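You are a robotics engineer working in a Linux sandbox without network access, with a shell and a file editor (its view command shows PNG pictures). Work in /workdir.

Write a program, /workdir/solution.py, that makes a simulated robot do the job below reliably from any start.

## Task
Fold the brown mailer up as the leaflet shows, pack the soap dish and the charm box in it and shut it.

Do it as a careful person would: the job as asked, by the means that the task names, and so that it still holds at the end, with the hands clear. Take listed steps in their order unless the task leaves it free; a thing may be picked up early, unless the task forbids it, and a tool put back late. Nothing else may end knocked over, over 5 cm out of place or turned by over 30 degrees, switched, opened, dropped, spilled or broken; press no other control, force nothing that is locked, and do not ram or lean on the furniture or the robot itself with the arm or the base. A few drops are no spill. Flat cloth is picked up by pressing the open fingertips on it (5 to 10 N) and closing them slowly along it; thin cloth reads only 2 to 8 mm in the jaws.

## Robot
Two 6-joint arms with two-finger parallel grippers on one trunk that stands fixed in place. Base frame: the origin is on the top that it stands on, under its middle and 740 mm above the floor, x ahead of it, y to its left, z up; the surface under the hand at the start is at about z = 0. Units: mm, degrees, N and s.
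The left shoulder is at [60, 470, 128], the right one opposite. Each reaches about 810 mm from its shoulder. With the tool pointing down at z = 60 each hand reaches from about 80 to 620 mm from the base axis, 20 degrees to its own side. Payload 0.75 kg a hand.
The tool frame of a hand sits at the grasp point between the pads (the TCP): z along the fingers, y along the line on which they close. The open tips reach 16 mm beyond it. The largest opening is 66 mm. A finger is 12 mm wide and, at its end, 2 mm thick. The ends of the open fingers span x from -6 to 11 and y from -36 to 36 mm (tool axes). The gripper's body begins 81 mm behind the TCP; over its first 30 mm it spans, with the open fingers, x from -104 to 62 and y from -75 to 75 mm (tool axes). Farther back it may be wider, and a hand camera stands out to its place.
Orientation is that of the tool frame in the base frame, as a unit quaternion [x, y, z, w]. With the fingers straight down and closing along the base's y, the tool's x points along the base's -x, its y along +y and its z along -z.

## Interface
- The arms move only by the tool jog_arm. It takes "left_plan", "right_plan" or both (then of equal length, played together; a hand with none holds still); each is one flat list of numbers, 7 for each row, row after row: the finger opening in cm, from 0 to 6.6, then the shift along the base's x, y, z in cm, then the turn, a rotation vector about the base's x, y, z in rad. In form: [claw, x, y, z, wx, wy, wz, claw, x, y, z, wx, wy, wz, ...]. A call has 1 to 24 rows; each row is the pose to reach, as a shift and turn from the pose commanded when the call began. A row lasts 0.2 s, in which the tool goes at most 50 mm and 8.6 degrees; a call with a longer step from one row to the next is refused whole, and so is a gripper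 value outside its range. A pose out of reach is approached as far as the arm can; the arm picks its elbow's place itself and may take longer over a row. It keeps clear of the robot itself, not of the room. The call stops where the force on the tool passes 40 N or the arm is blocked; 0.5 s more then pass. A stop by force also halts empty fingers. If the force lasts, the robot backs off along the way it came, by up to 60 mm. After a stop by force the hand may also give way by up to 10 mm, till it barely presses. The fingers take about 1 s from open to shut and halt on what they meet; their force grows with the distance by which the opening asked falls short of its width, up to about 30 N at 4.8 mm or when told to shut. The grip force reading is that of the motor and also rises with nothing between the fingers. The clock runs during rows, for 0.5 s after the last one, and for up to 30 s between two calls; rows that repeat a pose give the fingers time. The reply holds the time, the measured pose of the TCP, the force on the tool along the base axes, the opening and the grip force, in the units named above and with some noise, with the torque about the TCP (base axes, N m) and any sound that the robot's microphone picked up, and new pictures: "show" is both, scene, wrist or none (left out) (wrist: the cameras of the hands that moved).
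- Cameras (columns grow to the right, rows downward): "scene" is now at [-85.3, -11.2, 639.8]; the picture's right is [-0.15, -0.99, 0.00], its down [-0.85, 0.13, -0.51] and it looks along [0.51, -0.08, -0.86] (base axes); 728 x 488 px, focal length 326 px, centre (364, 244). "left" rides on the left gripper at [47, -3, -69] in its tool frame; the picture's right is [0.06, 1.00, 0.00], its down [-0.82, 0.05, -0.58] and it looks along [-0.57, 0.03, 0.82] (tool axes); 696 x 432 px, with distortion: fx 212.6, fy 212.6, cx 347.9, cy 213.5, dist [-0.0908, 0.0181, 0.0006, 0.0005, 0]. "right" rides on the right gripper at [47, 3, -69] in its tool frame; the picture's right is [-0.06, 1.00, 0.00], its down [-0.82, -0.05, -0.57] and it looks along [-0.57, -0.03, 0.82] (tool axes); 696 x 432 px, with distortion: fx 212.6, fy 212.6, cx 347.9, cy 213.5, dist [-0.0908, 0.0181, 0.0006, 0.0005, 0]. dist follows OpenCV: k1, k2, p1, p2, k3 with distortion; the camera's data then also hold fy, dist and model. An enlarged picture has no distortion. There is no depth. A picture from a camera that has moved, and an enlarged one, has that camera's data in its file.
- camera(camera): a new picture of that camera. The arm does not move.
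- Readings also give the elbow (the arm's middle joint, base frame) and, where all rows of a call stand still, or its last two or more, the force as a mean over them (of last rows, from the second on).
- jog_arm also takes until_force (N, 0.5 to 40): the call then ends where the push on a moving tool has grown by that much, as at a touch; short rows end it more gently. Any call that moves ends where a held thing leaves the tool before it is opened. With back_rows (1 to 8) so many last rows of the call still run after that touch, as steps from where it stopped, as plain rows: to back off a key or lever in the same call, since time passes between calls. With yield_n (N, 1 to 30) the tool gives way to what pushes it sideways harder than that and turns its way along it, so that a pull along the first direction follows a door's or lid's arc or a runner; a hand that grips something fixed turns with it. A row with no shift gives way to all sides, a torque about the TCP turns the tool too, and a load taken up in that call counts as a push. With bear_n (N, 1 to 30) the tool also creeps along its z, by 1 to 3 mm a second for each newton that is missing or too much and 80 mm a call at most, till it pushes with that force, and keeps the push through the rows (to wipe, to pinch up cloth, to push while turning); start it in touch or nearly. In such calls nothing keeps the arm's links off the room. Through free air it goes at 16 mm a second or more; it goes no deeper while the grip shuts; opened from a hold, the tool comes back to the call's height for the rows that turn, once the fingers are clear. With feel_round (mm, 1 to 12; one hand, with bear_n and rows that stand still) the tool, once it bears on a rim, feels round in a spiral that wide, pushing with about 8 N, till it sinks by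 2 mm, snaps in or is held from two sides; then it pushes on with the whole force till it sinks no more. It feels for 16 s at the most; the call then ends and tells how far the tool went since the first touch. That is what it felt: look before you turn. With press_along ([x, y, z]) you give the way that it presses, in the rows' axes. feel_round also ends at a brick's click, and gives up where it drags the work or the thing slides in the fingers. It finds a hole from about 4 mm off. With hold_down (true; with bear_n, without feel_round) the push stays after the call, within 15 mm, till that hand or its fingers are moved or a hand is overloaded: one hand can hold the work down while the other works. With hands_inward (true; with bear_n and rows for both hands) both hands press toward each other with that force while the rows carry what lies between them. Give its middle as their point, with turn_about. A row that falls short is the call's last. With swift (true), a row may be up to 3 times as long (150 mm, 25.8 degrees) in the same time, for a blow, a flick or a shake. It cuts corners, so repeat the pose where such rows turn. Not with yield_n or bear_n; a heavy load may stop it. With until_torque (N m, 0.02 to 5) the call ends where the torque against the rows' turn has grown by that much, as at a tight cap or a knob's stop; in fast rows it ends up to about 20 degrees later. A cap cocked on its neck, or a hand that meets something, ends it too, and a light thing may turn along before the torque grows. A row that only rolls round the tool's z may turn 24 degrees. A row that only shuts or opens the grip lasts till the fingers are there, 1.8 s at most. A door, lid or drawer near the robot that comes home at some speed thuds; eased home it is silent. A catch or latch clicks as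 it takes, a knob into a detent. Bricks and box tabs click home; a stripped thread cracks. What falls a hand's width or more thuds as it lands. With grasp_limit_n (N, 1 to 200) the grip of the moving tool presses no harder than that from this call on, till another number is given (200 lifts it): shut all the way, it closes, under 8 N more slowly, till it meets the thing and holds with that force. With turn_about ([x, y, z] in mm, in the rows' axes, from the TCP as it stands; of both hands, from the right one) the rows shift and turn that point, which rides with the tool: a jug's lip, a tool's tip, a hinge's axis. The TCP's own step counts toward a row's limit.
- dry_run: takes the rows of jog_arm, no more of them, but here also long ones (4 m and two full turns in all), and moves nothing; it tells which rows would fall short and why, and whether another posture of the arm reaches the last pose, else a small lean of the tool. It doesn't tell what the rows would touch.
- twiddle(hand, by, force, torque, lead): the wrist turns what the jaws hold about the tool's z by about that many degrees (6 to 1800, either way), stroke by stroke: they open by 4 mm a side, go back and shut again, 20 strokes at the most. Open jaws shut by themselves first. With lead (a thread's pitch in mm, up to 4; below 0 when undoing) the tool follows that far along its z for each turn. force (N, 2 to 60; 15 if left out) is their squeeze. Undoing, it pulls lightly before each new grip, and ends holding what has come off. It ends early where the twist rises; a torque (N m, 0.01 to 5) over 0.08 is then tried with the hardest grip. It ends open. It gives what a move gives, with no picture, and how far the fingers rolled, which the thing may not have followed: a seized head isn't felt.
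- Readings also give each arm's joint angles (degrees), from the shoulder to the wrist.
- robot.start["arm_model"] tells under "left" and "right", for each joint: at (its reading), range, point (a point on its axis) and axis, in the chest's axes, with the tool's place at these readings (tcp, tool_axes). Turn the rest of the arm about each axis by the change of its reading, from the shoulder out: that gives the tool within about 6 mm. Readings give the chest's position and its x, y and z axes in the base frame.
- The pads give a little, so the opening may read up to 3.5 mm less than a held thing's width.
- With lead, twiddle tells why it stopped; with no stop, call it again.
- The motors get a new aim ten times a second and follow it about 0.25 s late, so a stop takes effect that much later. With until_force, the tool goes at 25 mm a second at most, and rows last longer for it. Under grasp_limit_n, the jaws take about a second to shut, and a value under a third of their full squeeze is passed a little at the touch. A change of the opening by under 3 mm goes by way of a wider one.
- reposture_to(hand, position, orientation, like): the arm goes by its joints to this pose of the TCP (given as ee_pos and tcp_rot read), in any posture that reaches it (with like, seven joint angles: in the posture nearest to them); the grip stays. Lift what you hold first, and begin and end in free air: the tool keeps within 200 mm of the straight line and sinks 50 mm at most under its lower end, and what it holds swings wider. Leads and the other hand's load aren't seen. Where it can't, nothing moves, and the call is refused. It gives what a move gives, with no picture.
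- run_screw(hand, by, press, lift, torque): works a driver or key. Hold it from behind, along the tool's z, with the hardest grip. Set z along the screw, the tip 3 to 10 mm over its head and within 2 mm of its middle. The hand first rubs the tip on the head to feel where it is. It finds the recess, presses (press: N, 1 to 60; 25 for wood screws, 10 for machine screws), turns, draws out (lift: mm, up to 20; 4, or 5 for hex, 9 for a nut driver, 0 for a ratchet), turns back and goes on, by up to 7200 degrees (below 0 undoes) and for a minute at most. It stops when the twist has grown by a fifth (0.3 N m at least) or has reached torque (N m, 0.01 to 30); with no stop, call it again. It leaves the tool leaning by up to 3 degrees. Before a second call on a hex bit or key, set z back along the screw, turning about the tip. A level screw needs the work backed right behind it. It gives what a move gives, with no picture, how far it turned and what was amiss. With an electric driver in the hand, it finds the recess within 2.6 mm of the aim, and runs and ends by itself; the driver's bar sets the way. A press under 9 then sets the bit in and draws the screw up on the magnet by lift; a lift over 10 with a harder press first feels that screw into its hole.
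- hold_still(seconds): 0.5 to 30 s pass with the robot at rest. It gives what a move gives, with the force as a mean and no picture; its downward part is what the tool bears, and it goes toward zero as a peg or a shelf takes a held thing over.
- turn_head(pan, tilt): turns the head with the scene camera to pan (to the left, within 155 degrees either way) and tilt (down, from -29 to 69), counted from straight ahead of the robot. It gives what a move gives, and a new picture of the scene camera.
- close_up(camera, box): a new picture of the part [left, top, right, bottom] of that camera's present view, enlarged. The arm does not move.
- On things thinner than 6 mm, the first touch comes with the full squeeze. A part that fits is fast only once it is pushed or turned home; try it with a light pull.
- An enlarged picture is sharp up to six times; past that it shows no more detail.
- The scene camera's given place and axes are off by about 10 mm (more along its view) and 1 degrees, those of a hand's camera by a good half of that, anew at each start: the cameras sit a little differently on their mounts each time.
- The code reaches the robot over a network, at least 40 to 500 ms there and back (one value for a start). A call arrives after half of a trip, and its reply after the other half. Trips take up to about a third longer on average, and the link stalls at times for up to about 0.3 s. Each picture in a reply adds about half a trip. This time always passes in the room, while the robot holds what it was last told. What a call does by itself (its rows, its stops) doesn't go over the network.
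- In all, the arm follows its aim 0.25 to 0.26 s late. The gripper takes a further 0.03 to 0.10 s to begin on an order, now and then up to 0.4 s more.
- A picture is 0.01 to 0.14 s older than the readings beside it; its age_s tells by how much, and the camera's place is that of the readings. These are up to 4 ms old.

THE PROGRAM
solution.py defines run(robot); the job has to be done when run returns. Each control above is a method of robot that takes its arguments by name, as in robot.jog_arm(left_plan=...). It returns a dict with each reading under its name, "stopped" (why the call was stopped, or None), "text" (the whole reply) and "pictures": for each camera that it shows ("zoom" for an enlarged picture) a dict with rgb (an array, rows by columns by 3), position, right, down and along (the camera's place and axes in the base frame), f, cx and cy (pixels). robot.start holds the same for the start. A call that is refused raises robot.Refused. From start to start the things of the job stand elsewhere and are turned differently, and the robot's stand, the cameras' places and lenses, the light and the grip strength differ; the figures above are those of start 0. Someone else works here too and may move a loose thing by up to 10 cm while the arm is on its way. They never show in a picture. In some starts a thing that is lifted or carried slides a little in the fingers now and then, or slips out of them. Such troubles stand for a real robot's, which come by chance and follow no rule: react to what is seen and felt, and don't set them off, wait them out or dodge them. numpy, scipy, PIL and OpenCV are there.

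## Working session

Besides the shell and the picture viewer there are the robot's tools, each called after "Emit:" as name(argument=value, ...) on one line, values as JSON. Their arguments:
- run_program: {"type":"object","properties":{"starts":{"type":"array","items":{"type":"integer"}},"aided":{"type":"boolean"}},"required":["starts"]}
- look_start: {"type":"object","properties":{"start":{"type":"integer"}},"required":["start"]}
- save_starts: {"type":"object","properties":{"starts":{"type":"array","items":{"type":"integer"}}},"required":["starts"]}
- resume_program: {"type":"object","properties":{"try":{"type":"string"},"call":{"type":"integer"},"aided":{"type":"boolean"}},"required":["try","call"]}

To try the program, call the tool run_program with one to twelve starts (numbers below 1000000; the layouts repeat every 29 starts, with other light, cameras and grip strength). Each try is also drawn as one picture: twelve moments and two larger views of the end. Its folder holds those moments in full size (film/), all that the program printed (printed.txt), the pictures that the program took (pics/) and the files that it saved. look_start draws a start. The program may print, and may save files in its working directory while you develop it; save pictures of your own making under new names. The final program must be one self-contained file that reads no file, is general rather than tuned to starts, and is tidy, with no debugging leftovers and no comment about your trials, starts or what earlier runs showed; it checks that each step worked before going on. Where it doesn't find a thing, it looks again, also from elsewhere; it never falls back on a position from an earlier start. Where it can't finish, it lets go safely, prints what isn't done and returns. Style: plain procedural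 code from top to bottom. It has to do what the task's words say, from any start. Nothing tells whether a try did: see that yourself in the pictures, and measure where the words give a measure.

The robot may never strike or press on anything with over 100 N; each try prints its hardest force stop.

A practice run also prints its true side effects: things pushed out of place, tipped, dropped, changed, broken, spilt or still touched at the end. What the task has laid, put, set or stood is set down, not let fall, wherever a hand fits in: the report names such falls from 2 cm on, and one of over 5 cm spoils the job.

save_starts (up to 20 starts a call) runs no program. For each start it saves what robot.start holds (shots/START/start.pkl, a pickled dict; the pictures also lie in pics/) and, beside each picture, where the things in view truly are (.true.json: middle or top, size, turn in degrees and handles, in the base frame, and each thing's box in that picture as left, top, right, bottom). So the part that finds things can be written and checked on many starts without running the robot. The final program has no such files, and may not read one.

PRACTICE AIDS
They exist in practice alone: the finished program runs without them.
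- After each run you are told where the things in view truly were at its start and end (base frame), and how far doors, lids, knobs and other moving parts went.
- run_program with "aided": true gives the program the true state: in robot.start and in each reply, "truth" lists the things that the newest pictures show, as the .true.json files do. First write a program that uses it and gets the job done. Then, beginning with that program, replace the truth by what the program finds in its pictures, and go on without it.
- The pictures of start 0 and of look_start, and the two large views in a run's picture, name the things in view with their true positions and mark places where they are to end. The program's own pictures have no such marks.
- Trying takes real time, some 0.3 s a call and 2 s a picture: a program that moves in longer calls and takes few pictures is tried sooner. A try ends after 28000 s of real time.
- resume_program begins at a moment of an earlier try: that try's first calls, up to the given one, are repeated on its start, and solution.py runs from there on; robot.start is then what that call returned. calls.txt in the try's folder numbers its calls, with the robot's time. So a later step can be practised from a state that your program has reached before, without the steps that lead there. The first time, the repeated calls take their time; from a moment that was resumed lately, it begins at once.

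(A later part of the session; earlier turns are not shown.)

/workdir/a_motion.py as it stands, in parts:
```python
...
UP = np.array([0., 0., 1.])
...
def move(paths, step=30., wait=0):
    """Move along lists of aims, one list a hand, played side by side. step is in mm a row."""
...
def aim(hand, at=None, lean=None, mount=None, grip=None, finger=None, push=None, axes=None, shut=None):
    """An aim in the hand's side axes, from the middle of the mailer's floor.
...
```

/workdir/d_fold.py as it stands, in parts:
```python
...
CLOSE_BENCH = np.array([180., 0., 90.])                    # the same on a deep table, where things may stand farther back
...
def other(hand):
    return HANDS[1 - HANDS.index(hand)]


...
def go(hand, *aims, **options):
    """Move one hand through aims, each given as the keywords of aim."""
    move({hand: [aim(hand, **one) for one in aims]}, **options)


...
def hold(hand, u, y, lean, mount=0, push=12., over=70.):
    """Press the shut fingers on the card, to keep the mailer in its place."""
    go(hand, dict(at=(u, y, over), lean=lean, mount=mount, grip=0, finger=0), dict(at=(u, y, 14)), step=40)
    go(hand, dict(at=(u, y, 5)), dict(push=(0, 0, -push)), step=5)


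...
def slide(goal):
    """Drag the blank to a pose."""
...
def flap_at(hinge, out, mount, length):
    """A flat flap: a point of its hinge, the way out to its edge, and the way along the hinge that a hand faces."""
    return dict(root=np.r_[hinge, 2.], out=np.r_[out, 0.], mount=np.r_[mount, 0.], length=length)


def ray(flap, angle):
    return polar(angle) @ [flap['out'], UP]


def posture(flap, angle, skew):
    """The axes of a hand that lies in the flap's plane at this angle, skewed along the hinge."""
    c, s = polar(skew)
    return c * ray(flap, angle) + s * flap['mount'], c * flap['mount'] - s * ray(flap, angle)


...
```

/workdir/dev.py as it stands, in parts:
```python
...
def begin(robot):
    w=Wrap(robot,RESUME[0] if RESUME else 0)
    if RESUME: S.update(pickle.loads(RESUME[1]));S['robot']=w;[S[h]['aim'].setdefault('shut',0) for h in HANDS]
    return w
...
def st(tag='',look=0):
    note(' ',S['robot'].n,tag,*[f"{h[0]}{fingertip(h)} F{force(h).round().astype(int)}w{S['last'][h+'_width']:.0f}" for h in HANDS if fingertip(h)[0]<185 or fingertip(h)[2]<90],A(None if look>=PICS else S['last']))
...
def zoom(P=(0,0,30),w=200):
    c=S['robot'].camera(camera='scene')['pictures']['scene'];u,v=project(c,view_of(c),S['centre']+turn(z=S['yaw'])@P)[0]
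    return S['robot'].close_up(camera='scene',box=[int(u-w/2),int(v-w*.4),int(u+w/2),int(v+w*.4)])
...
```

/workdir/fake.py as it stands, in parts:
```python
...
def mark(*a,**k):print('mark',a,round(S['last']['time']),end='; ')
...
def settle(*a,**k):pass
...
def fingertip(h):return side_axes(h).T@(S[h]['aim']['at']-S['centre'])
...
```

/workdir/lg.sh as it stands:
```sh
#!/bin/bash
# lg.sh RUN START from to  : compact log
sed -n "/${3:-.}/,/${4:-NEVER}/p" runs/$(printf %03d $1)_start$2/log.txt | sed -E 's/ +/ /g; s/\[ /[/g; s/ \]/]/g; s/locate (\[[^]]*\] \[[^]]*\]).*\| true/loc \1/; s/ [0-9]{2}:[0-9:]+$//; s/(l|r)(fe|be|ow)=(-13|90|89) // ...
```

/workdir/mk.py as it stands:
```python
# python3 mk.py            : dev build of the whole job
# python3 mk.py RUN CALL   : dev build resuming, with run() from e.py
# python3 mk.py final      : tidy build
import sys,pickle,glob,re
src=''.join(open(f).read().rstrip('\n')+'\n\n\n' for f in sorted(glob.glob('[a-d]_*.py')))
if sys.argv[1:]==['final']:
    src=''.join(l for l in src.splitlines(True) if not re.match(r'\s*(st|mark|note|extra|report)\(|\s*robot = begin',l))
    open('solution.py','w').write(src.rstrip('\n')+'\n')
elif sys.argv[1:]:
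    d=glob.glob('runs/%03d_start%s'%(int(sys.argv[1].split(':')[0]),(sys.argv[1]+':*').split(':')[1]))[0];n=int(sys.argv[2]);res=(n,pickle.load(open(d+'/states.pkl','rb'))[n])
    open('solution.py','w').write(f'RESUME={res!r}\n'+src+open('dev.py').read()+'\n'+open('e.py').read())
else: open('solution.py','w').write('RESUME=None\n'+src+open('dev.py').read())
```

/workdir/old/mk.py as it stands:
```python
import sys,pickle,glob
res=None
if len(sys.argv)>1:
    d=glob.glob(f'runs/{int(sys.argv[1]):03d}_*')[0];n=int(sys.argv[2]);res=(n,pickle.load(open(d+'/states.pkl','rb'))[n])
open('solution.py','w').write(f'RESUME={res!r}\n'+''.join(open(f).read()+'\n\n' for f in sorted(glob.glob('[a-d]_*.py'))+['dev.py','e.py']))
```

```bash
cd /workdir && cat d_pack.py d_shut.py e.py
```

```text
# ---------------------------------------------------------------- moving the two things

def over(place, z, roll, grip, push=0.):
    """An aim in the base frame. roll: the way that the tool's -x points, and that the hand leans."""
    return dict(at=np.r_[place[:2], z], roll=roll, swing=np.cross(UP, np.r_[20 * polar(roll), 0.]), grip=grip, finger=0,
                push=-push * UP, shut=0)


def hand_for(place):
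    return 'left' if place[1] > 0 else 'right'


def bearing(place):
    """Direction and distance of a place from the nearer shoulder."""
    x, y = place[:2] - SHOULDER[hand_for(place)][:2]
    return np.degrees(np.arctan2(y, x)), np.hypot(x, y)


def find_ware(name):
    """Look for a thing on the table: with the scene camera, turning the head if need be, and with the hands' cameras."""
    for pan in (0, 30, -30):
        for camera in ('scene',) + HANDS:
            if camera == 'scene' and pan:
                S['robot'].turn_head(pan=pan, tilt=66)
            place = ware_in(name, *look(camera))
            if camera == 'scene' and pan:
                S['robot'].turn_head(pan=0, tilt=66)
            if place is not None:
                return place
        beside((300, 60 + 2 * pan, 200), (0, 0), 66)
    raise Trouble(f'the {name} was not found')


def hover(name, place):
    """Bring the nearer hand over a thing. Gives its place as the hand's camera sees it, or None."""
    hand = hand_for(place)
    for _ in range(4):
        way = bearing(place)[0] / 2
        move({hand: [over(place[:2] + 20 * polar(way), 75, way, 66)]}, step=40, wait=1)
        seen = ware_in(name, *look(hand))
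        note('   seen', name, seen, place)
        if seen is None or np.hypot(*(seen - place)[:2]) < 15:
            return seen
        place = seen


def drag(name, place, goal):
    """Slide a thing over the table with the shut fingers."""
    hand, place = hand_for(place), hover(name, place)
    if place is not None:
        z, first, last = TOPS[name], bearing(place)[0] / 2, bearing(goal)[0] / 2
        move({hand: [over(place, 45, first, 0), over(place, z + 12, first, 0)]}, step=15)
        move({hand: [over(place, z, first, 0, 4)]}, step=5)
        st('drag')
        move({hand: [over(goal, z, last, 0, 4)]}, step=12)
        move({hand: [over(goal, z + 8, last, 0), over(goal, 90, last, 0)]}, step=20)


def in_the_way(name, place, poses):
    """Whether a thing lies near the flat blank at any of these poses."""
    points = np.c_[np.mgrid[-1:2, -1:2].reshape(2, -1).T * WARES[name] / 2, np.zeros(9)] @ turn(z=place[2]).T
    return min(off_outline(to_mailer(points + [*place[:2], 0.], pose)[:, :2]).min() for pose in poses) < 38


def make_room(*goals):
    """Slide the two things aside where they lie on the blank's way to these poses."""
    poses = np.vstack([np.linspace(a, b, 9)[1:] for a, b in zip((pose_now(), *goals), goals)])[1:]
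    for name in WARES:
        for _ in range(3):
            place = find_ware(name)
            if not in_the_way(name, place, poses):
                break
            way = np.sign(place[1])
            drag(name, place, np.array([250., way * (350 + max(way * goal[1] for goal in goals))]))
            stand_clear()


def pick(name, place):
    """Grip a thing across its width and lift it. False if it is not in the hand."""
    hand, (way, distance) = hand_for(place), bearing(place)
    if distance - 75 * abs(polar(place[2] - way)[1]) < 100 or distance < 150:
        drag(name, place, place[:2] + (215 - distance) * polar(way))
        return False
    place = hover(name, place)
    if place is None:
        return False
    roll = way / 2 + (place[2] - way / 2 + 90) % 180 - 90
    u, y, _ = to_mailer(np.r_[place[:2] + 120 * polar(roll), 0.], pose_now())
    if abs(u) < 175 and abs(y - 15) < 115:
        drag(name, place, np.array([250., 340 * np.sign(place[1])]))
        return False
    move({hand: [over(place, 60, roll, 66), over(place, 30, roll, 66)]}, step=20)
    settle(hand)
    move({hand: [over(place, 1, roll, 66, 2)]}, step=8, wait=1)
    note('   down', miss(hand))
    if miss(hand)[2] < 8:
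        move({hand: [dict(at=S[hand]['aim']['at'] + (miss(hand)[2] + 2) * UP, push=np.zeros(3))]})
        move({hand: [dict(grip=WARES[name][1], shut=1)]}, wait=4)
    move({hand: [dict(at=np.r_[place[:2], 20], push=np.zeros(3))]}, step=12)
    note('   width', S['last'][hand + '_width'])
    return holding(hand, name)


def holding(hand, name):
    return abs(S['last'][hand + '_width'] - WARES[name][1] + 2) < 6


def put_in(hand, name, half):
    """Carry a thing over the side wall and set it down, tilted a little so that the fingers clear the walls.

    half: -1 for the half of the mailer that is far from this hand, +1 for the near one."""
    u = half * (61 - WARES[name][1] / 2)
    go(hand, dict(at=(215, -25, 40), lean=(-12 * half, -20), mount=-90), step=25)
    if holding(hand, name):
        go(hand, dict(at=(185, -20, 95)), dict(at=(u - 15 * half, -8, 92)), step=25)
    if not holding(hand, name):
        return
    settle(hand)
    go(hand, dict(at=(u - 8 * half, -2, 55)), dict(at=(u - 3 * half, 5, 28)), step=12)
    settle(hand, within=2)
    go(hand, dict(at=(u, 6, 10)), step=5, wait=1)
    st('set')
    go(hand, dict(grip=WARES[name][1] + 9, shut=0), wait=3)
    go(hand, dict(at=(u - 16 * half, -18, 85)), step=15)


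def wares_inside(hand):
    """Where the things lie in the mailer, in its own frame."""
    go(hand, dict(at=(25, -30, 120), lean=(12, -20), mount=-90, grip=0, shut=0), wait=1)
    picture, view = look(hand)
    places = {name: ware_in(name, picture, view, 3.) for name in WARES}
    places = {name: np.r_[to_mailer(np.r_[place[:2], 0.], pose_now())[:2], (place[2] - S['yaw']) % 180 - 90]
              for name, place in places.items() if place is not None}
    note('   inside', places)
    return {name: place for name, place in places.items() if abs(place[0]) < 75 and abs(place[1]) < 50}


def pack_ware(name, inside):
    fetch()
    place = find_ware(name)
    hand = hand_for(place)
    if pick(name, place):
        put_in(hand, name, 1 if any(there[0] * side(hand) < 0 for there in inside.values()) else -1)
        inside.update(wares_inside(hand))
    else:
        move({hand: [dict(grip=66., shut=0), dict(at=S[hand]['aim']['at'] + 50 * UP)]})


def pack():
    inside = {}
    for name in WARES:
        for _ in range(7):
            attempt(pack_ware, name, inside)
            locate()
            mark('packed')
            if name in inside:
                break
        else:
            raise Trouble(f'the {name} could not be put into the mailer')
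# ---------------------------------------------------------------- shutting the lid

def hold_box(hand):
    """Press the shut fingers on the top of a side wall."""
    for u in (86.5, 89, 84):
        go(hand, dict(at=(u + 25, -45, 110), lean=(36, -15), mount=-90, grip=0, finger=0), dict(at=(u, -38, 72)), step=40)
        settle(hand)
        go(hand, dict(at=(u, -38, 61), push=(0, 0, -3)), dict(push=(0, 0, -12)), step=4)
        st('holding', 1)
        if fingertip(hand)[2] > 56:
            return
        go(hand, dict(push=(0, 0, 0)), dict(at=(u + 10, -38, 85)))


def tuck_aim(angle, along, u, back=0):
    """The aim of a hand that holds the upright lid or its tuck, with the tuck bent forward by this angle."""
    tuck = flap_at((0, 0), (0, -1), (-1, 0), 53.)
    return dict(at=np.array([u, 61. + back, 170.]) + along * ray(tuck, 90 - angle), axes=posture(tuck, 90 - angle, -25), finger=0)


def take_lid(hand, along, u):
    """Grip the upright lid from above, that far over the tuck's crease."""
    go(hand, dict(at=(200, 0, 240), lean=(25, 0), mount=0, grip=64, finger=0), tuck_aim(0, 75, u + 40, 12), step=40)
    settle(hand, within=3)
    go(hand, tuck_aim(0, 35, u + 20, 12), dict(**tuck_aim(0, along, u), grip=32), step=15)
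    settle(hand)
    close_on_card(hand)


def fold_wing(hand):
    """Push a wing round with the fingertips while the other hand holds the lid."""
    def behind(angle, gap=4):
        u, y = 38 * polar(angle) + gap * polar(angle - 90)
        return 76.4 + u, 60 - y, 122
    helper = other(hand)
    fetch(1.6)
    take_lid(helper, -14, -5)
    go(helper, dict(push=(0, 0, -4)))
    go(hand, dict(at=(200, 60, 150), lean=(25, 5), mount=-90, grip=0, finger=0), dict(at=(170, 100, 135)), dict(at=(114, 100, 122)), step=40)
    settle(hand)
    go(hand, *[dict(at=behind(angle), lean=lean) for angle, lean in ((-15, (25, 5)), (30, (28, 0)), (60, (30, -10)), (90, (30, -20)),
                                                                     (120, (24, -28)))], step=10)
    move({hand: [aim(hand, behind(154), (16, -30), push=(-.6, 1.25, 0))], helper: [aim(helper, push=(0, -1.1, -4))]}, step=8)
    dwell(7)
    st('dwelt', 1)
    move({hand: [aim(hand, behind(120), (24, -28), push=(0, 0, 0))], helper: [aim(helper, push=(0, 0, -4))]}, step=15)
    go(hand, dict(at=behind(85, 8), lean=(30, -20)), dict(at=(140, -10, 130)), step=15)
    go(helper, dict(push=(0, 0, 0), grip=36), tuck_aim(0, 75, 35), dict(at=(200, 0, 240)), step=30)
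    st('wing', 1)


def crease_tuck(hand):
    take_lid(hand, 28, 10)
    for angle, back in (30, 0), (60, 5), (84, 18):
        go(hand, tuck_aim(angle, 28, 10, back), step=10)
        st(angle, 1)
    dwell(5)
    go(hand, tuck_aim(55, 28, 10), dict(grip=30), tuck_aim(55, 75, 35), step=15)
    S['angles']['tuck'] = 54.
    st('tuck', 1)


def on_lid(lid, back):
    """A point of the lid's outer face, that far back from the tuck's crease."""
    return np.r_[10., (57.5, 61.) + (109 - back) * polar(90 + lid) + 1.5 * polar(lid)]


def on_tuck(lid, tuck, along, gap=0):
    """A point of the tuck's outer face, with the lid's and the tuck's creases at these angles."""
    return np.r_[10., (57.5, 61.) + 109 * polar(90 + lid) + along * polar(90 + lid + tuck) + (1.5 + gap) * polar(lid + tuck)]


def leaning(angle):
    """The axes of a hand over the lid that leans forward by this angle."""
    return tuck_aim(angle, 0, 0)['axes']


def bend_tuck(hand):
    """Bend the tuck under with the front finger, and pinch it and the lid between both."""
    for back in 0, 5, -5:
        go(hand, dict(at=(30, 40, 250), axes=leaning(0), grip=58, finger=-1), dict(at=on_tuck(-5 - back, 53, 33, 20)))
        settle(hand)
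        for lid, tuck in (-4 - back, 58), (-back, 78), (4 - back, 97), (7, 110), (9, 118):
            go(hand, dict(at=on_tuck(lid, tuck, 34), push=(0, 0, -tuck / 50)), step=6)
            st((lid, tuck), 1)
        if fingertip(hand)[2] < 163:
            mark('bent')
            go(hand, dict(grip=33), wait=2)
            st('pinched')
            return
        go(hand, dict(at=(10, 20, 215), push=(0, 0, 0)), step=15)
    raise Hitch('the tuck could not be bent')


def lead_tuck(hand):
    """Swing the pinched lid down, near enough to its hinge for the tuck to pass behind the front wall."""
    deeper, steps = 2., ((16, 20), (25, 23), (37, 27), (48, 30), (58, 30), (68, 30))
    for first in 0, 2, 2:
        for lid, far in steps[first:]:
            front, back = on_tuck(lid, 117, 34), on_lid(lid, far)
            _, y, z = back - front
            go(hand, dict(at=front - deeper * np.r_[0, polar(108 + lid)], axes=leaning(np.degrees(np.arctan2(z, y))), grip=33,
                          push=(0, 0, 0)), step=8)
            reach = np.linalg.norm(fingertip(hand)[1:] - (57.5, 61.))
            st((lid, int(deeper), int(reach)), 1)
            if 20 < lid < 50:
                deeper = np.clip(deeper + .8 * (reach - 106), 0, 14)
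        if fingertip(hand)[2] < 79 and reach < 112:
            return
        deeper += 4
    raise Hitch('the tuck would not go behind the front wall')


def tuck_in(hand):
    bend_tuck(hand)
    lead_tuck(hand)
    mark('entered')
    unhold(other(hand), (90, 0, 50))
    for lid, lean, grip in (68, 25, 50), (72, 8, 62), (80, 5, 62), (88, 5, 62):
        go(hand, dict(at=on_lid(lid, 30), axes=leaning(lean), grip=grip, finger=1), step=6)
        st(lid)


def press_lid(hand):
    go(hand, dict(at=on_lid(91, 30), push=(0, 0, -8)), wait=3)
    st('pressed')
    if fingertip(hand)[2] > 65.5:
        raise Hitch('the lid would not go down')
    dwell(8)
    go(hand, dict(push=(0, 0, 0)), dict(at=(10, -22, 150)), step=10)
    st('off', 1)


def shut_lid():
    hold_box('left')
    crease_tuck('right')
    mark('creased')
    tuck_in('right')
    press_lid('right')
    go('right', dict(at=(200, -30, 170)))


def shut_mailer():
    for hand in HANDS:
        fold('fold a wing of the lid in', {('wing', side(hand)): 85}, 18, fold_wing, hand)
    shut_lid()
    locate({'lid': 90, 'tuck': 90})
    if S['angles']['lid'] < 86:
        raise Trouble('the lid would not stay shut')
def probe(tag):
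    out=[]
    for start in ((170,-15,185),(270,-75,70)):
        move({h:[aim(h,start,(24,-14),-90,0,0,(0,0,0))] for h in HANDS},step=30,wait=1)
        move({h:[aim(h,(225,-45,125))] for h in HANDS},step=20,wait=3)
        out.append([miss(h) for h in HANDS]+[joints(h)-S[h]['q'] for h in HANDS])
    note('probe',tag,'mean',*[(a+b)/2 for a,b in zip(*out)],'half',*[(a-b)/2 for a,b in zip(*out)])
def repost(h):
    p,R=S[h]['sent']
    r=S['last']=S['robot'].reposture_to(hand=h,position=p.tolist(),orientation=Rotation.from_matrix(R).as_quat().tolist(),like=S['last'][h+'_joint angles'])
    extra(r);note('   reposture',h,np.array(r[h+'_ee_pos'])-p,r['time'])
def run(robot):
    robot=begin(robot)
    for h in HANDS: S[h]['sag']=SAG
    probe('before');probe('before')
    for h in HANDS: repost(h)
    probe('after')
    for k,d in enumerate(((5,5,8),(-5,-8,-10),(0,0,0))):
        for h in HANDS:
            S['last']=robot.jog_arm(**{h+'_plan':[0,*(np.array(d)/10).tolist(),.02*k,0,0]})
            repost(h)
        probe('after')
```

```bash
cd /workdir && cat c_track.py c_wares.py c_find.py; for s in 35 58 64; do grep -E "edge|arc|MARK" runs/090_start$s/log.txt | cut -c1-170 | head -9; done
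```

```text
# ---------------------------------------------------------------- following the mailer as it is folded

def mirrored(half):
    return list(half) + [(-x, y) for x, y in half[::-1]]


def panel_table():
    """For each panel of the blank: the panel it hangs on, a point of its hinge, the way out from it, its outline."""
    panels = {'front': ('floor', (0, -56.5), (0, -1), mirrored(HALF[:5] + [(85., -56.5)])),
              'back': ('floor', (0, 56.5), (0, 1), mirrored([(85., 56.5), (85., 116.)])),
              'lid': ('back', (0, 115.6), (0, 1), mirrored([(78., 115.), (78., 224.6)])),
              'tuck': ('lid', (0, 224.6), (0, 1), mirrored([(72.5, 224.)] + LID[13:]))}
    for s in (1, -1):
        inner = [(154., 53.6)] + SIDE[3:]
        for name, parent, hinge, outline in (
                ('wing', 'lid', 76.4, LID[2:11]), ('back ear', 'back', 85., EAR + [(85., 113.6)]),
                ('front ear', 'front', 85., [(x, -y) for x, y in EAR + [(85., 113.6)]]),
                ('outer', 'floor', 88.3, [(87., 58.2), (148., 58.2), (148., -58.2), (87., -58.2)]),
                ('top', ('outer', s), 147.3, [(147., 53.8), (155., 53.8), (155., -53.8), (147., -53.8)]),
                ('inner', ('top', s), 154.2, inner + [(x, -y) for x, y in inner[::-1]])):
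            panels[name, s] = parent, (s * hinge, 0), (s, 0), np.array(outline) * [s, 1]
    return panels


PANELS = panel_table()
FLOOR = np.array(mirrored([(88.3, -56.5), (88.3, 56.5)]))


def faces(angles):
    """Both faces of every panel, as polygons in the mailer's frame, with the creases at these angles."""
    frames, outlines = {'floor': (np.eye(3), 1.6 * UP)}, {'floor': FLOOR}
    for name, (parent, hinge, out, outline) in PANELS.items():
        (R, p), bend, hinge = frames[parent], turn(*angles[name] * np.cross([*out, 0.], UP)), np.array([*hinge, 0.])
        frames[name], outlines[name] = (R @ bend, p + R @ (hinge - bend @ hinge)), np.array(outline)
    return [outlines[name] @ R.T[:2] + p + z * R[:, 2] for name, (R, p) in frames.items() for z in (-1.4, 1.4)]


def sighting(camera):
    """A new picture without its distortion: where it shows card, and how far each pixel can be trusted."""
    picture, view = look(camera)
    K, dist = lens(picture)
    rgb = cv2.GaussianBlur(cv2.undistort(picture['rgb'], K, dist), (0, 0), .5)
    sight = dict(view=view, K=K, card=card_mask(rgb))
    tint = 1 - rgb[..., 2] / (rgb[..., 0] + 1.)
    sure = sight['card'] & (shadow(sight, pose_now(), faces(S['angles']), 1) > .5)
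    warm = tint > (.7 * np.median(tint[sure]) if sure.sum() > 300 else .2)
    card = sight['card'] & warm
    dark = cv2.morphologyEx(np.uint8((rgb.max(2) < 90) & ~card), cv2.MORPH_OPEN, np.ones((3, 3)))
    v, u = np.indices(card.shape)
    fingers = (camera != 'scene') & (abs(u - 355) < 1.6 * (v - 140))
    doubt = cv2.dilate(np.float32(dark * (.3 + .7 * (fingers | warm))), np.ones((5, 5)))
    return {**sight, 'card': np.float32(card), 'valid': 1 - doubt}


def shadow(sight, pose, polygons, shrink):
    """The mailer's silhouette in a picture, made smaller by this factor."""
    height, width = (int(size // shrink) for size in sight['card'].shape)
    place, axes = sight['view']
    local = (np.vstack(polygons) @ turn(z=pose[2]).T + [pose[0], pose[1], 0.] - place) @ axes
    local[:, 2] = np.maximum(local[:, 2], 10.)
    pixels = np.int32(np.rint(16 * (((local / local[:, 2:] @ sight['K'].T)[:, :2] + .5) * 2 / shrink - .5)))
    image, first = np.zeros((2 * height, 2 * width), np.uint8), 0
    for polygon in polygons:
        cv2.fillPoly(image, [pixels[first:first + len(polygon)]], 255, shift=4)
        first += len(polygon)
    return np.float32(cv2.resize(image, (width, height), interpolation=cv2.INTER_AREA)) / 255


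def shrunk(sight, key, shrink):
    if (key, shrink) not in sight:
        height, width = (size // shrink for size in sight[key].shape)
        sight[key, shrink] = cv2.resize(sight[key][:height * shrink, :width * shrink], (width, height),
                                        interpolation=cv2.INTER_AREA)
    return sight[key, shrink]


def differences(sights, pose, polygons, shrink):
    return [(shadow(sight, pose, polygons, shrink) - shrunk(sight, 'card', shrink)) * shrunk(sight, 'valid', shrink)
            for sight in sights]


def mismatch(sights, pose, polygons, shrink):
    """The number of pixels in which the silhouette and the pictures disagree."""
    return sum(abs(d).sum() for d in differences(sights, pose, polygons, shrink)) * shrink ** 2


def fit_mailer(sights, pose, angles, loose):
    """The pose and the crease angles that fit the pictures. loose: how far those creases may be off, in degrees."""
    names, polygons = [name for name in PANELS if angles[name] or name in loose], faces(angles)
    steps = [np.array([x, y, yaw]) for x in range(-120, 121, 20) for y in range(-120, 121, 20)
             for yaw in range(-30, 31, 10)]
    pose = pose + min(steps, key=lambda step: mismatch(sights[:1], pose + step, polygons, 4) + 3 * abs(step).sum())
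    for name in loose:
        if loose[name] > 20:
            angles = min(({**angles, name: angle} for angle in [angles[name], *range(0, 111, 10)]),
                         key=lambda bent: mismatch(sights, pose, faces(bent), 4) + 3 * abs(bent[name] - angles[name]))
    spread = np.array([20., 20., 10.] + [loose.get(name, 3.) for name in names])
    prior = np.r_[pose, [angles[name] for name in names]]

    def misses(x, shrink):
        bent = faces({**angles, **dict(zip(names, x[3:]))})
        return np.concatenate([cv2.GaussianBlur(d, (0, 0), 1.5).ravel() for d in differences(sights, x, bent, shrink)])
    x = prior.copy()
    for shrink in (8, 8, 4, 4, 4, 2, 2, 2, 1, 1):
        r, nudges = misses(x, shrink), shrink * np.r_[1., 1., .5, np.full(len(names), 1.5)]
        J = np.array([(misses(x + d, shrink) - misses(x - d, shrink)) / 2 / d.sum() for d in np.diag(nudges)])
        w = .5 / shrink / (1 + (r / .4) ** 2) ** 2
        x -= np.linalg.solve((J * w) @ J.T + np.diag(spread ** -2), (J * w) @ r + (x - prior) / spread ** 2)
    return x[:3], {**angles, **dict(zip(names, x[3:]))}


def beside(at, lean, grip):
    """Take both hands to like places on their sides of the mailer, or on the robot's sides if the mailer lies askew."""
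    pose = pose_now()
    if abs(wrap(pose[2] - 90)) > 45:
        set_frame((max(pose[0], 170.), pose[1] / 2, 90.))
    paths = {hand: [aim(hand, at, lean, -90, grip, 0, (0, 0, 0), shut=0)] for hand in HANDS}
    set_frame(pose)
    for hand in HANDS:
        S[hand]['bias'] = np.zeros(6)
    move(paths, step=40, wait=1)


def stand_clear(height=125.):
    """Take both hands off to the sides, where their cameras see the mailer."""
    beside((225, -45, height), (24, -14), 0)
    for hand in HANDS:
        if not S[hand]['anchored']:
            anchor(hand)


def uncovered(sight, pose, angles):
    """The share of the mailer's silhouette in which a picture shows no card."""
    area = shadow(sight, pose, faces(angles), 2) * shrunk(sight, 'valid', 2)
    return 1 - (area * shrunk(sight, 'card', 2)).sum() / (area.sum() + 1)


def locate(hoped=None):
    """Look at the mailer and bring its pose and creases up to date. hoped: the angles that a step was to bring about."""
    guesses = [S['angles']] + ([{**S['angles'], **hoped}] if hoped else [])
    loose = {'front': 6, 'back': 6, 'lid': 3, **dict.fromkeys(hoped or (), 30)}
    for height in (125., 180., 230.):
        stand_clear(height)
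        S['sights'] = sights = [sighting(camera) for camera in ('scene',) + HANDS]
        pose, angles = min((fit_mailer(sights, pose_now(), guess, loose) for guess in guesses),
                           key=lambda fit: mismatch(sights, fit[0], faces(fit[1]), 2))
        report(pose, angles, hoped, [uncovered(sight, pose, angles) for sight in sights])
        set_frame(pose)
        if np.mean([uncovered(sight, pose, angles) for sight in sights]) < .35:
            S['angles'].update({name: angles[name] for name in loose})
            return
    raise Trouble('the mailer was lost from sight')
# ---------------------------------------------------------------- finding the two things

WARES = {'soap dish': np.array([90., 56.]), 'charm box': np.array([85., 50.])}
TOPS = {'soap dish': 4., 'charm box': 17.}                 # the height at which a finger meets their middles


def ware_mask(name, rgb):
    """Pixels of the dish's blue, or of the box's pink."""
    r, g, b = np.moveaxis(cv2.GaussianBlur(np.float32(rgb), (0, 0), .7), 2, 0)
    if name == 'soap dish':
        return (b > 1.3 * r + 8) & (g > .95 * r) & (b > 1.2 * g)
    return (r > 1.12 * g + 6) & (b - g > -.25 * (r - g)) & (r > b + 8)


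def ware_in(name, picture, view, z=0.):
    """Middle (x, y) and direction of the length of a thing that lies flat at height z, or None."""
    mask = cv2.morphologyEx(np.uint8(ware_mask(name, picture['rgb'])), cv2.MORPH_CLOSE, np.ones((7, 7)))
    found = []
    for contour in cv2.findContours(mask, cv2.RETR_EXTERNAL, cv2.CHAIN_APPROX_NONE)[0]:
        if len(contour) < 30:
            continue
        points = on_level(view, rays(picture, contour), z + 11)[:, :2]
        middle, size, yaw = cv2.minAreaRect(np.float32(points))
        off = abs(np.sort(size)[::-1] - WARES[name] - 5).max()
        if off < 17 and -150 < middle[0] < 430 and abs(middle[1]) < 580:
            found.append((off, *middle, yaw + 90 * (size[0] < size[1])))
    return np.array(min(found)[1:]) if found else None
# ---------------------------------------------------------------- finding the blank, and the arms' errors

def picture_of(camera):
    """A new picture, with the camera's colour cast taken out."""
    picture = S['robot'].camera(camera=camera)['pictures'][camera]
    gains = S.setdefault(camera + ' gains', grey_gains(picture['rgb']))
    return {**picture, 'rgb': picture['rgb'] * gains}


def from_above(picture, view, image, z, middle, cells, cell):
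    """An image of the picture's size, laid on the level z: rows run along y and columns along x."""
    x, y = np.meshgrid(*[m + (np.arange(cells) - cells // 2) * cell for m in middle])
    points = np.c_[x.ravel(), y.ravel(), np.full(x.size, z)]
    pixels = np.float32(project(picture, view, points))
    local = (points - view[0]) @ view[1]
    pixels[np.hypot(local[:, 0], local[:, 1]) > 2 * local[:, 2]] = -9
    return cv2.remap(image, pixels.reshape(cells, cells, 2), None, cv2.INTER_LINEAR)


def rough_pose(picture, view, middle, reach, yaws):
    """The pose, within reach of middle, at which the blank best covers the brown of a picture."""
    half, cell = 75, 4.
    cells = 2 * (half + int(reach / cell)) + 1
    brown = np.float32(card_mask(picture['rgb']))
    seen = from_above(picture, view, brown - (picture['rgb'].min(2) > 90) * (1 - brown), CARD, middle, cells, cell)
    grid = np.dstack(np.meshgrid(*[(np.arange(2 * half + 1) - half) * cell] * 2))
    best = (-np.inf,)
    for yaw in yaws:
        off = off_outline(grid @ turn(z=yaw)[:2, :2])
        match = cv2.matchTemplate(seen, np.float32((off < 0) * 2. - (off < 30)), cv2.TM_CCORR)
        row, column = np.unravel_index(match.argmax(), match.shape)
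        best = max(best, (match.max(), *(middle + (np.array([column, row]) - len(match) // 2) * cell), yaw))
    return np.array(best[1:])


def edge_rays(picture, view, pose, within):
    """Rays to those edges of card that lie near the blank's outline."""
    directions = rays(picture, card_edges(picture['rgb']))
    near = abs(off_outline(to_mailer(on_level(view, directions, CARD), pose)[:, :2])) < within
    return directions[near][::max(1, near.sum() // 300)]


def blank_in(picture):
    """The flat blank's pose and the scene camera's error, or None."""
    view = view_of(picture)
    rough = rough_pose(picture, view, np.array([170., 0.]), 260, range(-180, 180, 3))
    directions = edge_rays(picture, view, rough, 20)
    if len(directions) < 150:
        return None

    def misses(x):
        return outline_misses(directions, nudged(view, x), rough + x[6:])
    x = robust_fit(misses, np.zeros(9), np.array([8, 8, 14, 1, 1, 1, 30, 30, 10.]), (20, 10, 5, 3, 2))
    return (rough + x[6:], x[:6]) if np.mean(abs(misses(x)) < 4) > .6 else None


def seat_of(hand):
    """Where the hand's camera is said to sit, in the tool's frame."""
    start = S['robot'].start
    p, R = np.array(start[hand + '_ee_pos']), Rotation.from_quat(start[hand + '_tcp_rot']).as_matrix()
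    place, axes = view_of(start['pictures'][hand])
    return R.T @ (place - p), R.T @ axes


def joints_in(hand, picture):
    """Joint angles at which a hand's picture was taken."""
    (place, axes), seat = view_of(picture), S[hand]['seat']
    return inverse(hand, place - axes @ seat[1].T @ seat[0], axes @ seat[1].T)


def hand_view(hand, q, errors):
    (p, R), seat = true_pose(hand, q, errors), nudged(S[hand]['seat'], errors[9:])
    return p + R @ seat[0], R @ seat[1]


def look(camera):
    """A new picture, and where its camera truly is."""
    picture = picture_of(camera)
    if camera == 'scene':
        return picture, nudged(view_of(picture), S['scene error'])
    return picture, hand_view(camera, joints_in(camera, picture), S[camera]['errors'])


def tip_marks(pictures):
    """For both open fingers, the column of the tip's innermost corner and the row of its topmost one."""
    bright = cv2.resize(np.max([p['rgb'].max(2) for p in pictures], 0)[140:230], None, fx=4, fy=4)
    dark = cv2.morphologyEx(np.uint8(bright < .58 * np.median(bright[:, 1240:1540])), cv2.MORPH_OPEN, np.ones((3, 3)))
    marks = []
    for first, inner in ((920, np.max), (1400, np.min)):
        rows, columns = np.nonzero(dark[:, first:first + 460])
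        marks += [(inner(columns) + first - 1.5) / 4, (rows.min() - 1.5) / 4 + 140] if len(rows) else [np.nan] * 2
    return np.array(marks)


def arm_errors(hand, pictures, pose):
    """Fit an arm's errors to its camera's pictures of the flat blank and of its own fingertips."""
    spread = np.array([2., 2, 2, 2, 2, 3, 20, 20, 2, 4, 4, 4, .7, .7, .7])
    corners = np.array([TIP + [x, y, 0.] for y in (-34., 34.) for x in (-4.9, 4.9)])
    marks, views, errors = tip_marks(pictures), [], np.zeros(15)

    def misses(x):
        tips = project(pictures[0], nudged(S[hand]['seat'], x[9:]), corners)[range(4), [0, 1, 0, 1]] - marks
        tips = np.nan_to_num([(tips[0] + tips[2]) / 2, tips[1], tips[3]])
        return np.concatenate([np.repeat(tips, 50)]
                              + [outline_misses(d, hand_view(hand, q, x), pose) for q, d in views])
    for picture in pictures:
        q = joints_in(hand, picture)
        views.append((q, edge_rays(picture, hand_view(hand, q, errors), pose, 15 if views else 60)))
        errors = robust_fit(misses, errors, spread, (20, 8) if views[1:] else (120, 60, 30, 15, 8))
    errors = robust_fit(misses, errors, spread, (5, 3))
    return errors, np.mean(abs(misses(errors)) < 6)


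def set_frame(pose):
    S['centre'], S['yaw'] = np.array([pose[0], pose[1], 0.]), pose[2]


def pose_now():
    return np.array([*S['centre'][:2], S['yaw']])


def find_blank():
    """Find the flat blank with the scene camera, turning the head if need be."""
    for pan, tilt in ((0, 66), (-20, 66), (20, 66), (0, 52)):
        S['robot'].turn_head(pan=pan, tilt=tilt)
        picture = picture_of('scene')
        found = blank_in(picture)
        if found:
            return picture, found[0]
    raise Trouble('the flat mailer was not found')


def survey():
    """Find the blank, and learn from pictures of it how far the arms and cameras are off."""
    set_frame((210., 0., 90.))
    move({hand: [aim(hand, (220, 0, 200), (0, 0), 0, 66, 0)] for hand in HANDS}, step=40)
    for _ in range(3):
        scene, pose = find_blank()
        set_frame((210., np.clip(pose[1], -70, 70), 90.))
        pictures = {hand: [] for hand in HANDS}
        for at, lean, mount in (((200, 0, 190), (0, 0), 0), ((150, 60, 90), (25, 0), -70), ((130, 80, 65), (20, 25), 0),
                                ((150, 0, 110), (10, 0), 0), ((130, -70, 80), (10, -10), 70),
                                ((115, 0, 60), (40, 0), 0)):
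            move({hand: [aim(hand, at, lean, mount)] for hand in HANDS}, step=40, wait=2)
            for hand in HANDS:
                pictures[hand].append(picture_of(hand))
        fits = {hand: arm_errors(hand, pictures[hand], pose) for hand in HANDS}
        note(pose, fits)
        if min(share for _, share in fits.values()) > .75:
            break
        move({hand: [aim(hand, (220, 0, 200), (0, 0), 0)] for hand in HANDS}, step=40)
    else:
        raise Trouble('the hand cameras could not be matched to the mailer')
    shift = np.r_[np.mean([errors[6:8] for errors, _ in fits.values()], 0), 0.]
    for hand in HANDS:
        S[hand]['errors'] = fits[hand][0] - np.r_[np.zeros(6), shift, np.zeros(6)]
        adopt(hand)
    view, error = view_of(scene), blank_in(scene)[1]
    S['scene error'] = error - np.r_[shift @ view[1], 0., 0., 0.]
    set_frame(pose - shift)


def prepare(robot):
    S.update(robot=robot, last=robot.start, clicks=0, angles=dict.fromkeys(PANELS, 0.))
    for hand in HANDS:
        S[hand] = dict(errors=np.zeros(15), seat=seat_of(hand), bias=np.zeros(6))
        adopt(hand)
        resync(hand)
        anchor(hand)


def table_edge():
    """How far ahead the table reaches."""
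    picture, view = look('scene')
    level = from_above(picture, view, picture['rgb'].max(2), 0., (350., 0.), 151, 3.)
    light = np.percentile(level, 70, axis=0)
    drop = light[:-4] - np.maximum(light[4:], np.roll(light, -14)[:-4])
    k = np.argmax(np.convolve(drop[:-12], [1, 1, 1], 'same'))
    return 350. + 3 * (k + 2 - 75) if drop[k] > 25 and light[k + 4] < 135 else np.inf
MARK 23 surveyed t 31.1 06:50:32
edge inf
MARK 125 turn the mailer round t 188.8 06:53:53
MARK 139 clear the way t 205.1 06:54:14
  177 edge l[  48.9 -105.6    2.6] F[  1 -10   6]w40 r[ 30.9 -11.6   5.1] F[ 1  1 24]w0  [(178, 0, 2, 92.0, 0)]
  178 arc l[ 41.  -47.8  24.3] F[-2 -2 -1]w39 r[30.4 -7.   5.1] F[ 2  4 23]w0  [(170, -1, 2, 97.0, 0)]
MARK 186 raise the front wall t 279.4 06:55:52
  200 edge l[  48.1 -108.3    2.4] F[  1 -10   8]w41 r[ 29.8 -10.5   5.2] F[ 0  1 23]w0  [(177, -4, 2, 96.0, 0)]
  201 arc l[ 45.  -48.2  23.2] F[-2 -2 -1]w40 r[29.5 -6.   5.1] F[ 1  3 24]w0  [(169, -5, 2, 101.0, 0)]
MARK 23 surveyed t 29.6 06:50:29
edge inf
MARK 109 turn the mailer round t 148.8 06:53:24
MARK 122 clear the way t 158.1 06:53:40
  152 edge l[30.2 -8.8  4.6] F[ 2  3 24]w0 r[  51.5 -112.4    2.2] F[  1 -12   5]w41  [(177, -1, 2, 91.0, 0)]
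  153 arc l[29.5 -3.1  4.9] F[ 4  3 23]w0 r[ 40.5 -51.5  24.2] F[-3 -2 -2]w40  [(167, -1, 2, 85.0, 0)]
MARK 161 raise the front wall t 219.3 06:55:02
  175 edge l[ 30.3 -11.8   4.9] F[ 2  1 23]w0 r[  48.5 -111.7    2.4] F[  0 -11   7]w42  [(174, 4, 2, 87.0, 0)]
  176 arc l[29.9 -6.   4.8] F[ 2  3 24]w0 r[ 42.1 -50.5  20.3] F[-2 -2 -1]w40  [(164, 6, 2, 80.0, 0)]
MARK 23 surveyed t 29.1 06:50:32
edge inf
MARK 115 turn the mailer round t 163.4 06:53:30
MARK 129 clear the way t 178.3 06:53:50
  159 edge l[  48.8 -108.5    2.3] F[  2 -11   7]w41 r[ 30.5 -11.9   4.2] F[ 1  0 21]w0  [(179, 0, 2, 90.0, 0)]
  160 arc l[ 40.9 -49.9  22.4] F[-3 -2  0]w41 r[29.7 -6.6  3.9] F[ 3  3 24]w0  [(170, 0, 2, 96.0, 0)]
MARK 168 raise the front wall t 239.6 06:55:13
  181 edge l[  47.5 -110.     2.1] F[  2 -11   8]w41 r[ 30.6 -11.1   4.1] F[ 2  2 23]w0  [(180, -2, 2, 94.0, 0)]
  182 arc l[ 43.9 -48.8  21.2] F[-2 -2  0]w40 r[30.3 -6.3  4.1] F[ 2  4 23]w0  [(171, -4, 2, 100.0, 0)]
```

```bash
cd /workdir && cat > e.py <<'EOF'
def pry2(hand, flap, skew, press, ff):
    helper=other(hand)
    root, out, radius = flap['root'] - .5 * UP, flap['out'], flap['length'] + .5
    before, down = root + (radius + 7) * out, UP
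    go(hand, dict(at=before + 50 * UP, axes=posture(flap, 72, skew), grip=40, finger=-np.cross(flap['mount'], out)[2]),
       dict(at=before + 10 * down), step=40)
    settle(hand)
    go(hand, dict(at=before, push=-5 * down), dict(at=root + radius * out, push=-6 * down), step=4)
    st('touch',2)
    move({hand:[aim(hand,push=-press*out-6*down)],helper:[aim(helper,push=ff*out-18*UP)]})
    st('edge',2)
    radius = np.clip((fingertip(hand) - root) @ out, radius - 3, radius + 3)
    for a in (0,5,10,19,28,38):
        go(hand, dict(at=root + radius * ray(flap, a), push=.5 * ray(flap, a + 90) - press * (1 + a / 70) * ray(flap, a)), step=4)
        st(('arc',a),2)
def run(robot):
    robot=begin(robot)
    slide(CLOSE_BENCH)
    mark('slid')
    hand='right';helper='left'
    wall = flap_at((48, -56.5), (0, -1), (-1, 0), 59.5)
    hold(helper, -45, -10, (18, 24), push=18)
    pry2(hand,wall,-20,7.5,4)
    zoom()
EOF
python3 mk.py 90:29 148
```

```text
(no output)
```

Emit:
resume_program(try="090_start29", call=148, aided=true)

```text
start 29: the program ran to its end; ended at 228 s after 31 calls; force stops 0; side effects: mailer is still touched; picture: runs/091_start29/film.png
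truly, at the start (base frame, mm): brown mailer middle [99.0, -143.0, 2.0], turned -97.0 degrees; soap dish middle [309.0, -415.0, 9.0], turned 176.0 degrees; brown mailer inside top [103.0, -143.0, 3.0], turned -97.0 degrees; charm box middle [183.0, 131.0, 9.0], turned -167.0 degrees; brown mailer left lid wing middle [281.0, -65.0, 2.0], turned to 0.0 degrees (shut 90.0, open 0.0); brown mailer left back ear middle [196.0, -44.0, 2.0], turned to 0.0 degrees (shut 90.0, open 0.0); brown mailer lid middle [268.0, -163.0, 2.0], turned to -0.0 degrees (shut 90.0, open 0.0); brown mailer left wall top middle [117.0, 7.0, 2.0], turned to 0.0 degrees (shut 90.0, open 0.0); brown mailer tuck flap middle [348.0, -173.0, 2.0], turned to -0.0 degrees (shut 90.0, open 0.0); brown mailer left inner wall middle [121.0, 39.0, 2.0], turned to 0.0 degrees (shut 90.0, open 0.0); brown mailer left outer wall middle [113.0, -26.0, 2.0], turned to -0.0 degrees (shut 90.0, open 0.0); brown mailer back wall middle [184.0, -153.0, 2.0], turned to -0.0 degrees (shut 90.0, open 0.0); leaflet middle [504.0, -132.0, 133.0], turned -94.0 degrees; brown mailer right lid wing middle [257.0, -261.0, 2.0], turned to 0.0 degrees (shut 90.0, open 0.0); brown mailer left front ear middle [28.0, -23.0, 2.0], turned to -0.0 degrees (shut 90.0, open 0.0); brown mailer right back ear middle [170.0, -262.0, 2.0], turned to 0.0 degrees (shut 90.0, open 0.0)
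truly, at the end (base frame, mm): brown mailer middle [179.0, 1.0, 2.0], turned 88.0 degrees; soap dish middle [309.0, -415.0, 9.0], turned 176.0 degrees; brown mailer inside top [175.0, 1.0, 3.0], turned 88.0 degrees; charm box middle [248.0, 346.0, 9.0], turned -148.0 degrees; brown mailer left outer wall middle [175.0, -117.0, 2.0], turned to 0.0 degrees (shut 90.0, open 0.0); brown mailer front wall middle [264.0, -1.0, 2.0], turned to 0.4 degrees (shut 90.0, open 0.0); brown mailer left front ear middle [260.0, -111.0, 2.0], turned to 0.1 degrees (shut 90.0, open 0.0); brown mailer back wall middle [92.0, 4.0, 2.0], turned to 0.0 degrees (shut 90.0, open 0.0); brown mailer left wall top middle [174.0, -149.0, 2.0], turned to 0.5 degrees (shut 90.0, open 0.0); brown mailer left back ear middle [91.0, -106.0, 2.0], turned to 0.1 degrees (shut 90.0, open 0.0); brown mailer left inner wall middle [173.0, -182.0, 2.0], turned to 0.1 degrees (shut 90.0, open 0.0); brown mailer right outer wall middle [182.0, 119.0, 2.0], turned to 0.0 degrees (shut 90.0, open 0.0); brown mailer right front ear middle [267.0, 109.0, 2.0], turned to 0.6 degrees (shut 90.0, open 0.0); brown mailer right back ear middle [97.0, 114.0, 2.0], turned to 0.3 degrees (shut 90.0, open 0.0); brown mailer lid middle [8.0, 7.0, 2.0], turned to -0.0 degrees (shut 90.0, open 0.0); brown mailer left lid wing middle [4.0, -92.0, 2.0], turned to 0.3 degrees (shut 90.0, open 0.0)
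truly, parts that move: brown mailer left lid wing turns from 90 (shut) to 0 (open) degrees: 0 at the start, 0 to 0.4 on the way, 0.3 at the end; brown mailer left back ear turns from 90 (shut) to 0 (open) degrees: 0 at the start, 0 to 0.2 on the way, 0.1 at the end; brown mailer lid turns from 90 (shut) to 0 (open) degrees: -0 at the start, -0.1 to 0.1 on the way, -0 at the end; brown mailer left wall top turns from 90 (shut) to 0 (open) degrees: 0 at the start, 0 to 0.5 on the way, 0.5 at the end; brown mailer tuck flap turns from 90 (shut) to 0 (open) degrees: -0 at the start, -0 to -0 on the way, 0 at the end; brown mailer left inner wall turns from 90 (shut) to 0 (open) degrees: 0 at the start, 0 to 0.1 on the way, 0.1 at the end; brown mailer left outer wall turns from 90 (shut) to 0 (open) degrees: -0 at the start, -0.1 to 0.9 on the way, 0 at the end; brown mailer back wall turns from 90 (shut) to 0 (open) degrees: -0 at the start, -0 to 0.1 on the way, 0 at the end
```

```bash
cd /workdir && W=190 ./lg.sh 91 29
```

```text
 150 down l[130.5 -5.5 4.] F[4 0 10]w0 r[130.7 -6.8 2.9] F[7 0 16]w0 [(165, 2, 2, 85.0, 0)]
 151 slid l[129.8 -12.2 4.6] F[-1 -1 2]w0 r[128.9 -8.6 3.2] F[2 3 3]w0 [(179, 2, 2, 88.0, 0)]
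 loc [182.3 0.5 88.3] [2.3 0.5 -1.7] [17 2 2] front=-4 back=-3 | [(178, 1, 2, 88.0, 0)]
MARK 156 slid t 203.6
 162 touch l[-44.3 -9.7 5.6] F[0 0 21]w0 r[48.5 -126.1 2.7] F[0 -3 7]w40 Z=2 [(179, 1, 2, 88.0, 0)]
 164 edge l[-44.4 -9.7 5.7] F[-3 5 22]w0 r[47.4 -117. 2.9] F[2 -11 6]w41 Z=2 [(179, 1, 2, 88.0, 0)]
 166 ('arc', 0) l[-44.4 -9.7 5.6] F[-1 7 22]w0 r[47.4 -116.9 2.8] F[1 -11 -1]w42 Z=2 [(179, 1, 2, 88.0, 0)]
 168 ('arc', 5) l[-44.4 -9.6 5.8] F[-1 7 22]w0 r[47.6 -117.1 3.7] F[0 -13 -2]w42 Z=2 [(178, 1, 2, 88.0, 0)]
 170 ('arc', 10) l[-44.4 -9.5 5.7] F[-1 6 22]w0 r[46.8 -110.7 10.3] F[2 -3 -1]w40 Z=2 [(178, 1, 2, 88.0, 0)]
 172 ('arc', 19) l[-44.3 -9.6 5.8] F[-2 6 21]w0 r[33.7 -69.4 14.8] F[-2 -1 -1]w40 Z=2 [(178, 1, 2, 88.0, 0)]
 174 ('arc', 28) l[-44.3 -9.6 5.8] F[-1 6 21]w0 r[36. -64.6 19.3] F[-2 -2 -2]w40 Z=2 [(179, 1, 2, 88.0, 0)]
 176 ('arc', 38) l[-44.3 -9.6 5.8] F[-2 7 20]w0 r[40.5 -55.5 25.7] F[-2 -1 -2]w40 Z=2 [(179, 1, 2, 88.0, 0)]
```

```bash
cd /workdir && for d in runs/0*; do [ -f $d/log.txt ] && grep -A1 -E " edge " $d/log.txt | grep -v "^--" | sed -E 's/ +/ /g' | cut -c1-170 | sed "s|^|$(basename $d) |" ; done | awk 'NR<400' | grep -vE "^0(8|9|7)" | head -90
```

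```text
(no output)
```

```bash
cd /workdir && ls runs/091_start29/pics runs/091_start29/film; ls old; ls runs | head -50 | tr '\n' ' '
```

```text
runs/091_start29/film:
00_0s.png
01_28s.png
02_46s.png
03_70s.png
04_91s.png
05_118s.png
06_140s.png
07_178s.png
08_204s.png
09_222s.png
10_226s.png
11_228s.png

runs/091_start29/pics:
175_right.json
175_right.png
182_scene.json
182_scene.png
183_left.json
183_left.png
184_right.json
184_right.png
192_scene.json
192_scene.png
194_scene.json
194_scene.png
196_scene.json
196_scene.png
198_scene.json
198_scene.png
200_scene.json
200_scene.png
202_scene.json
202_scene.png
204_scene.json
204_scene.png
206_scene.json
206_scene.png
207_scene.json
207_scene.png
208_zoom.json
208_zoom.png
a_motion.py
b_vision.py
c10
c11
c_find.py
c_track.py
c_wares.py
d_fold.py
d_pack.py
d_shut.py
dev.py
fake.py
mk.py
001_start0 004_start2 005_start2 006_start2 007_start2 008_start2 009_start2 010_start2 011_start2 012_start2 013_start2 014_start2 015_start2 016_start7 017_start7 018_start7 019_start28 020_start7 021_start7 022_start7 023_start28 024_start16 024_start28 025_start28 026_start28 027_start16 027_start28 028_start16 029_start16 030_start16 031_start16 032_start16 033_start16 034_start16 035_start16 036_start16 037_start16 038_start16 039_start16 040_start16 041_start16 042_start16 043_start16 044_start16 045_start16 046_start16 047_start16 048_start16 049_start16 050_start16 
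```

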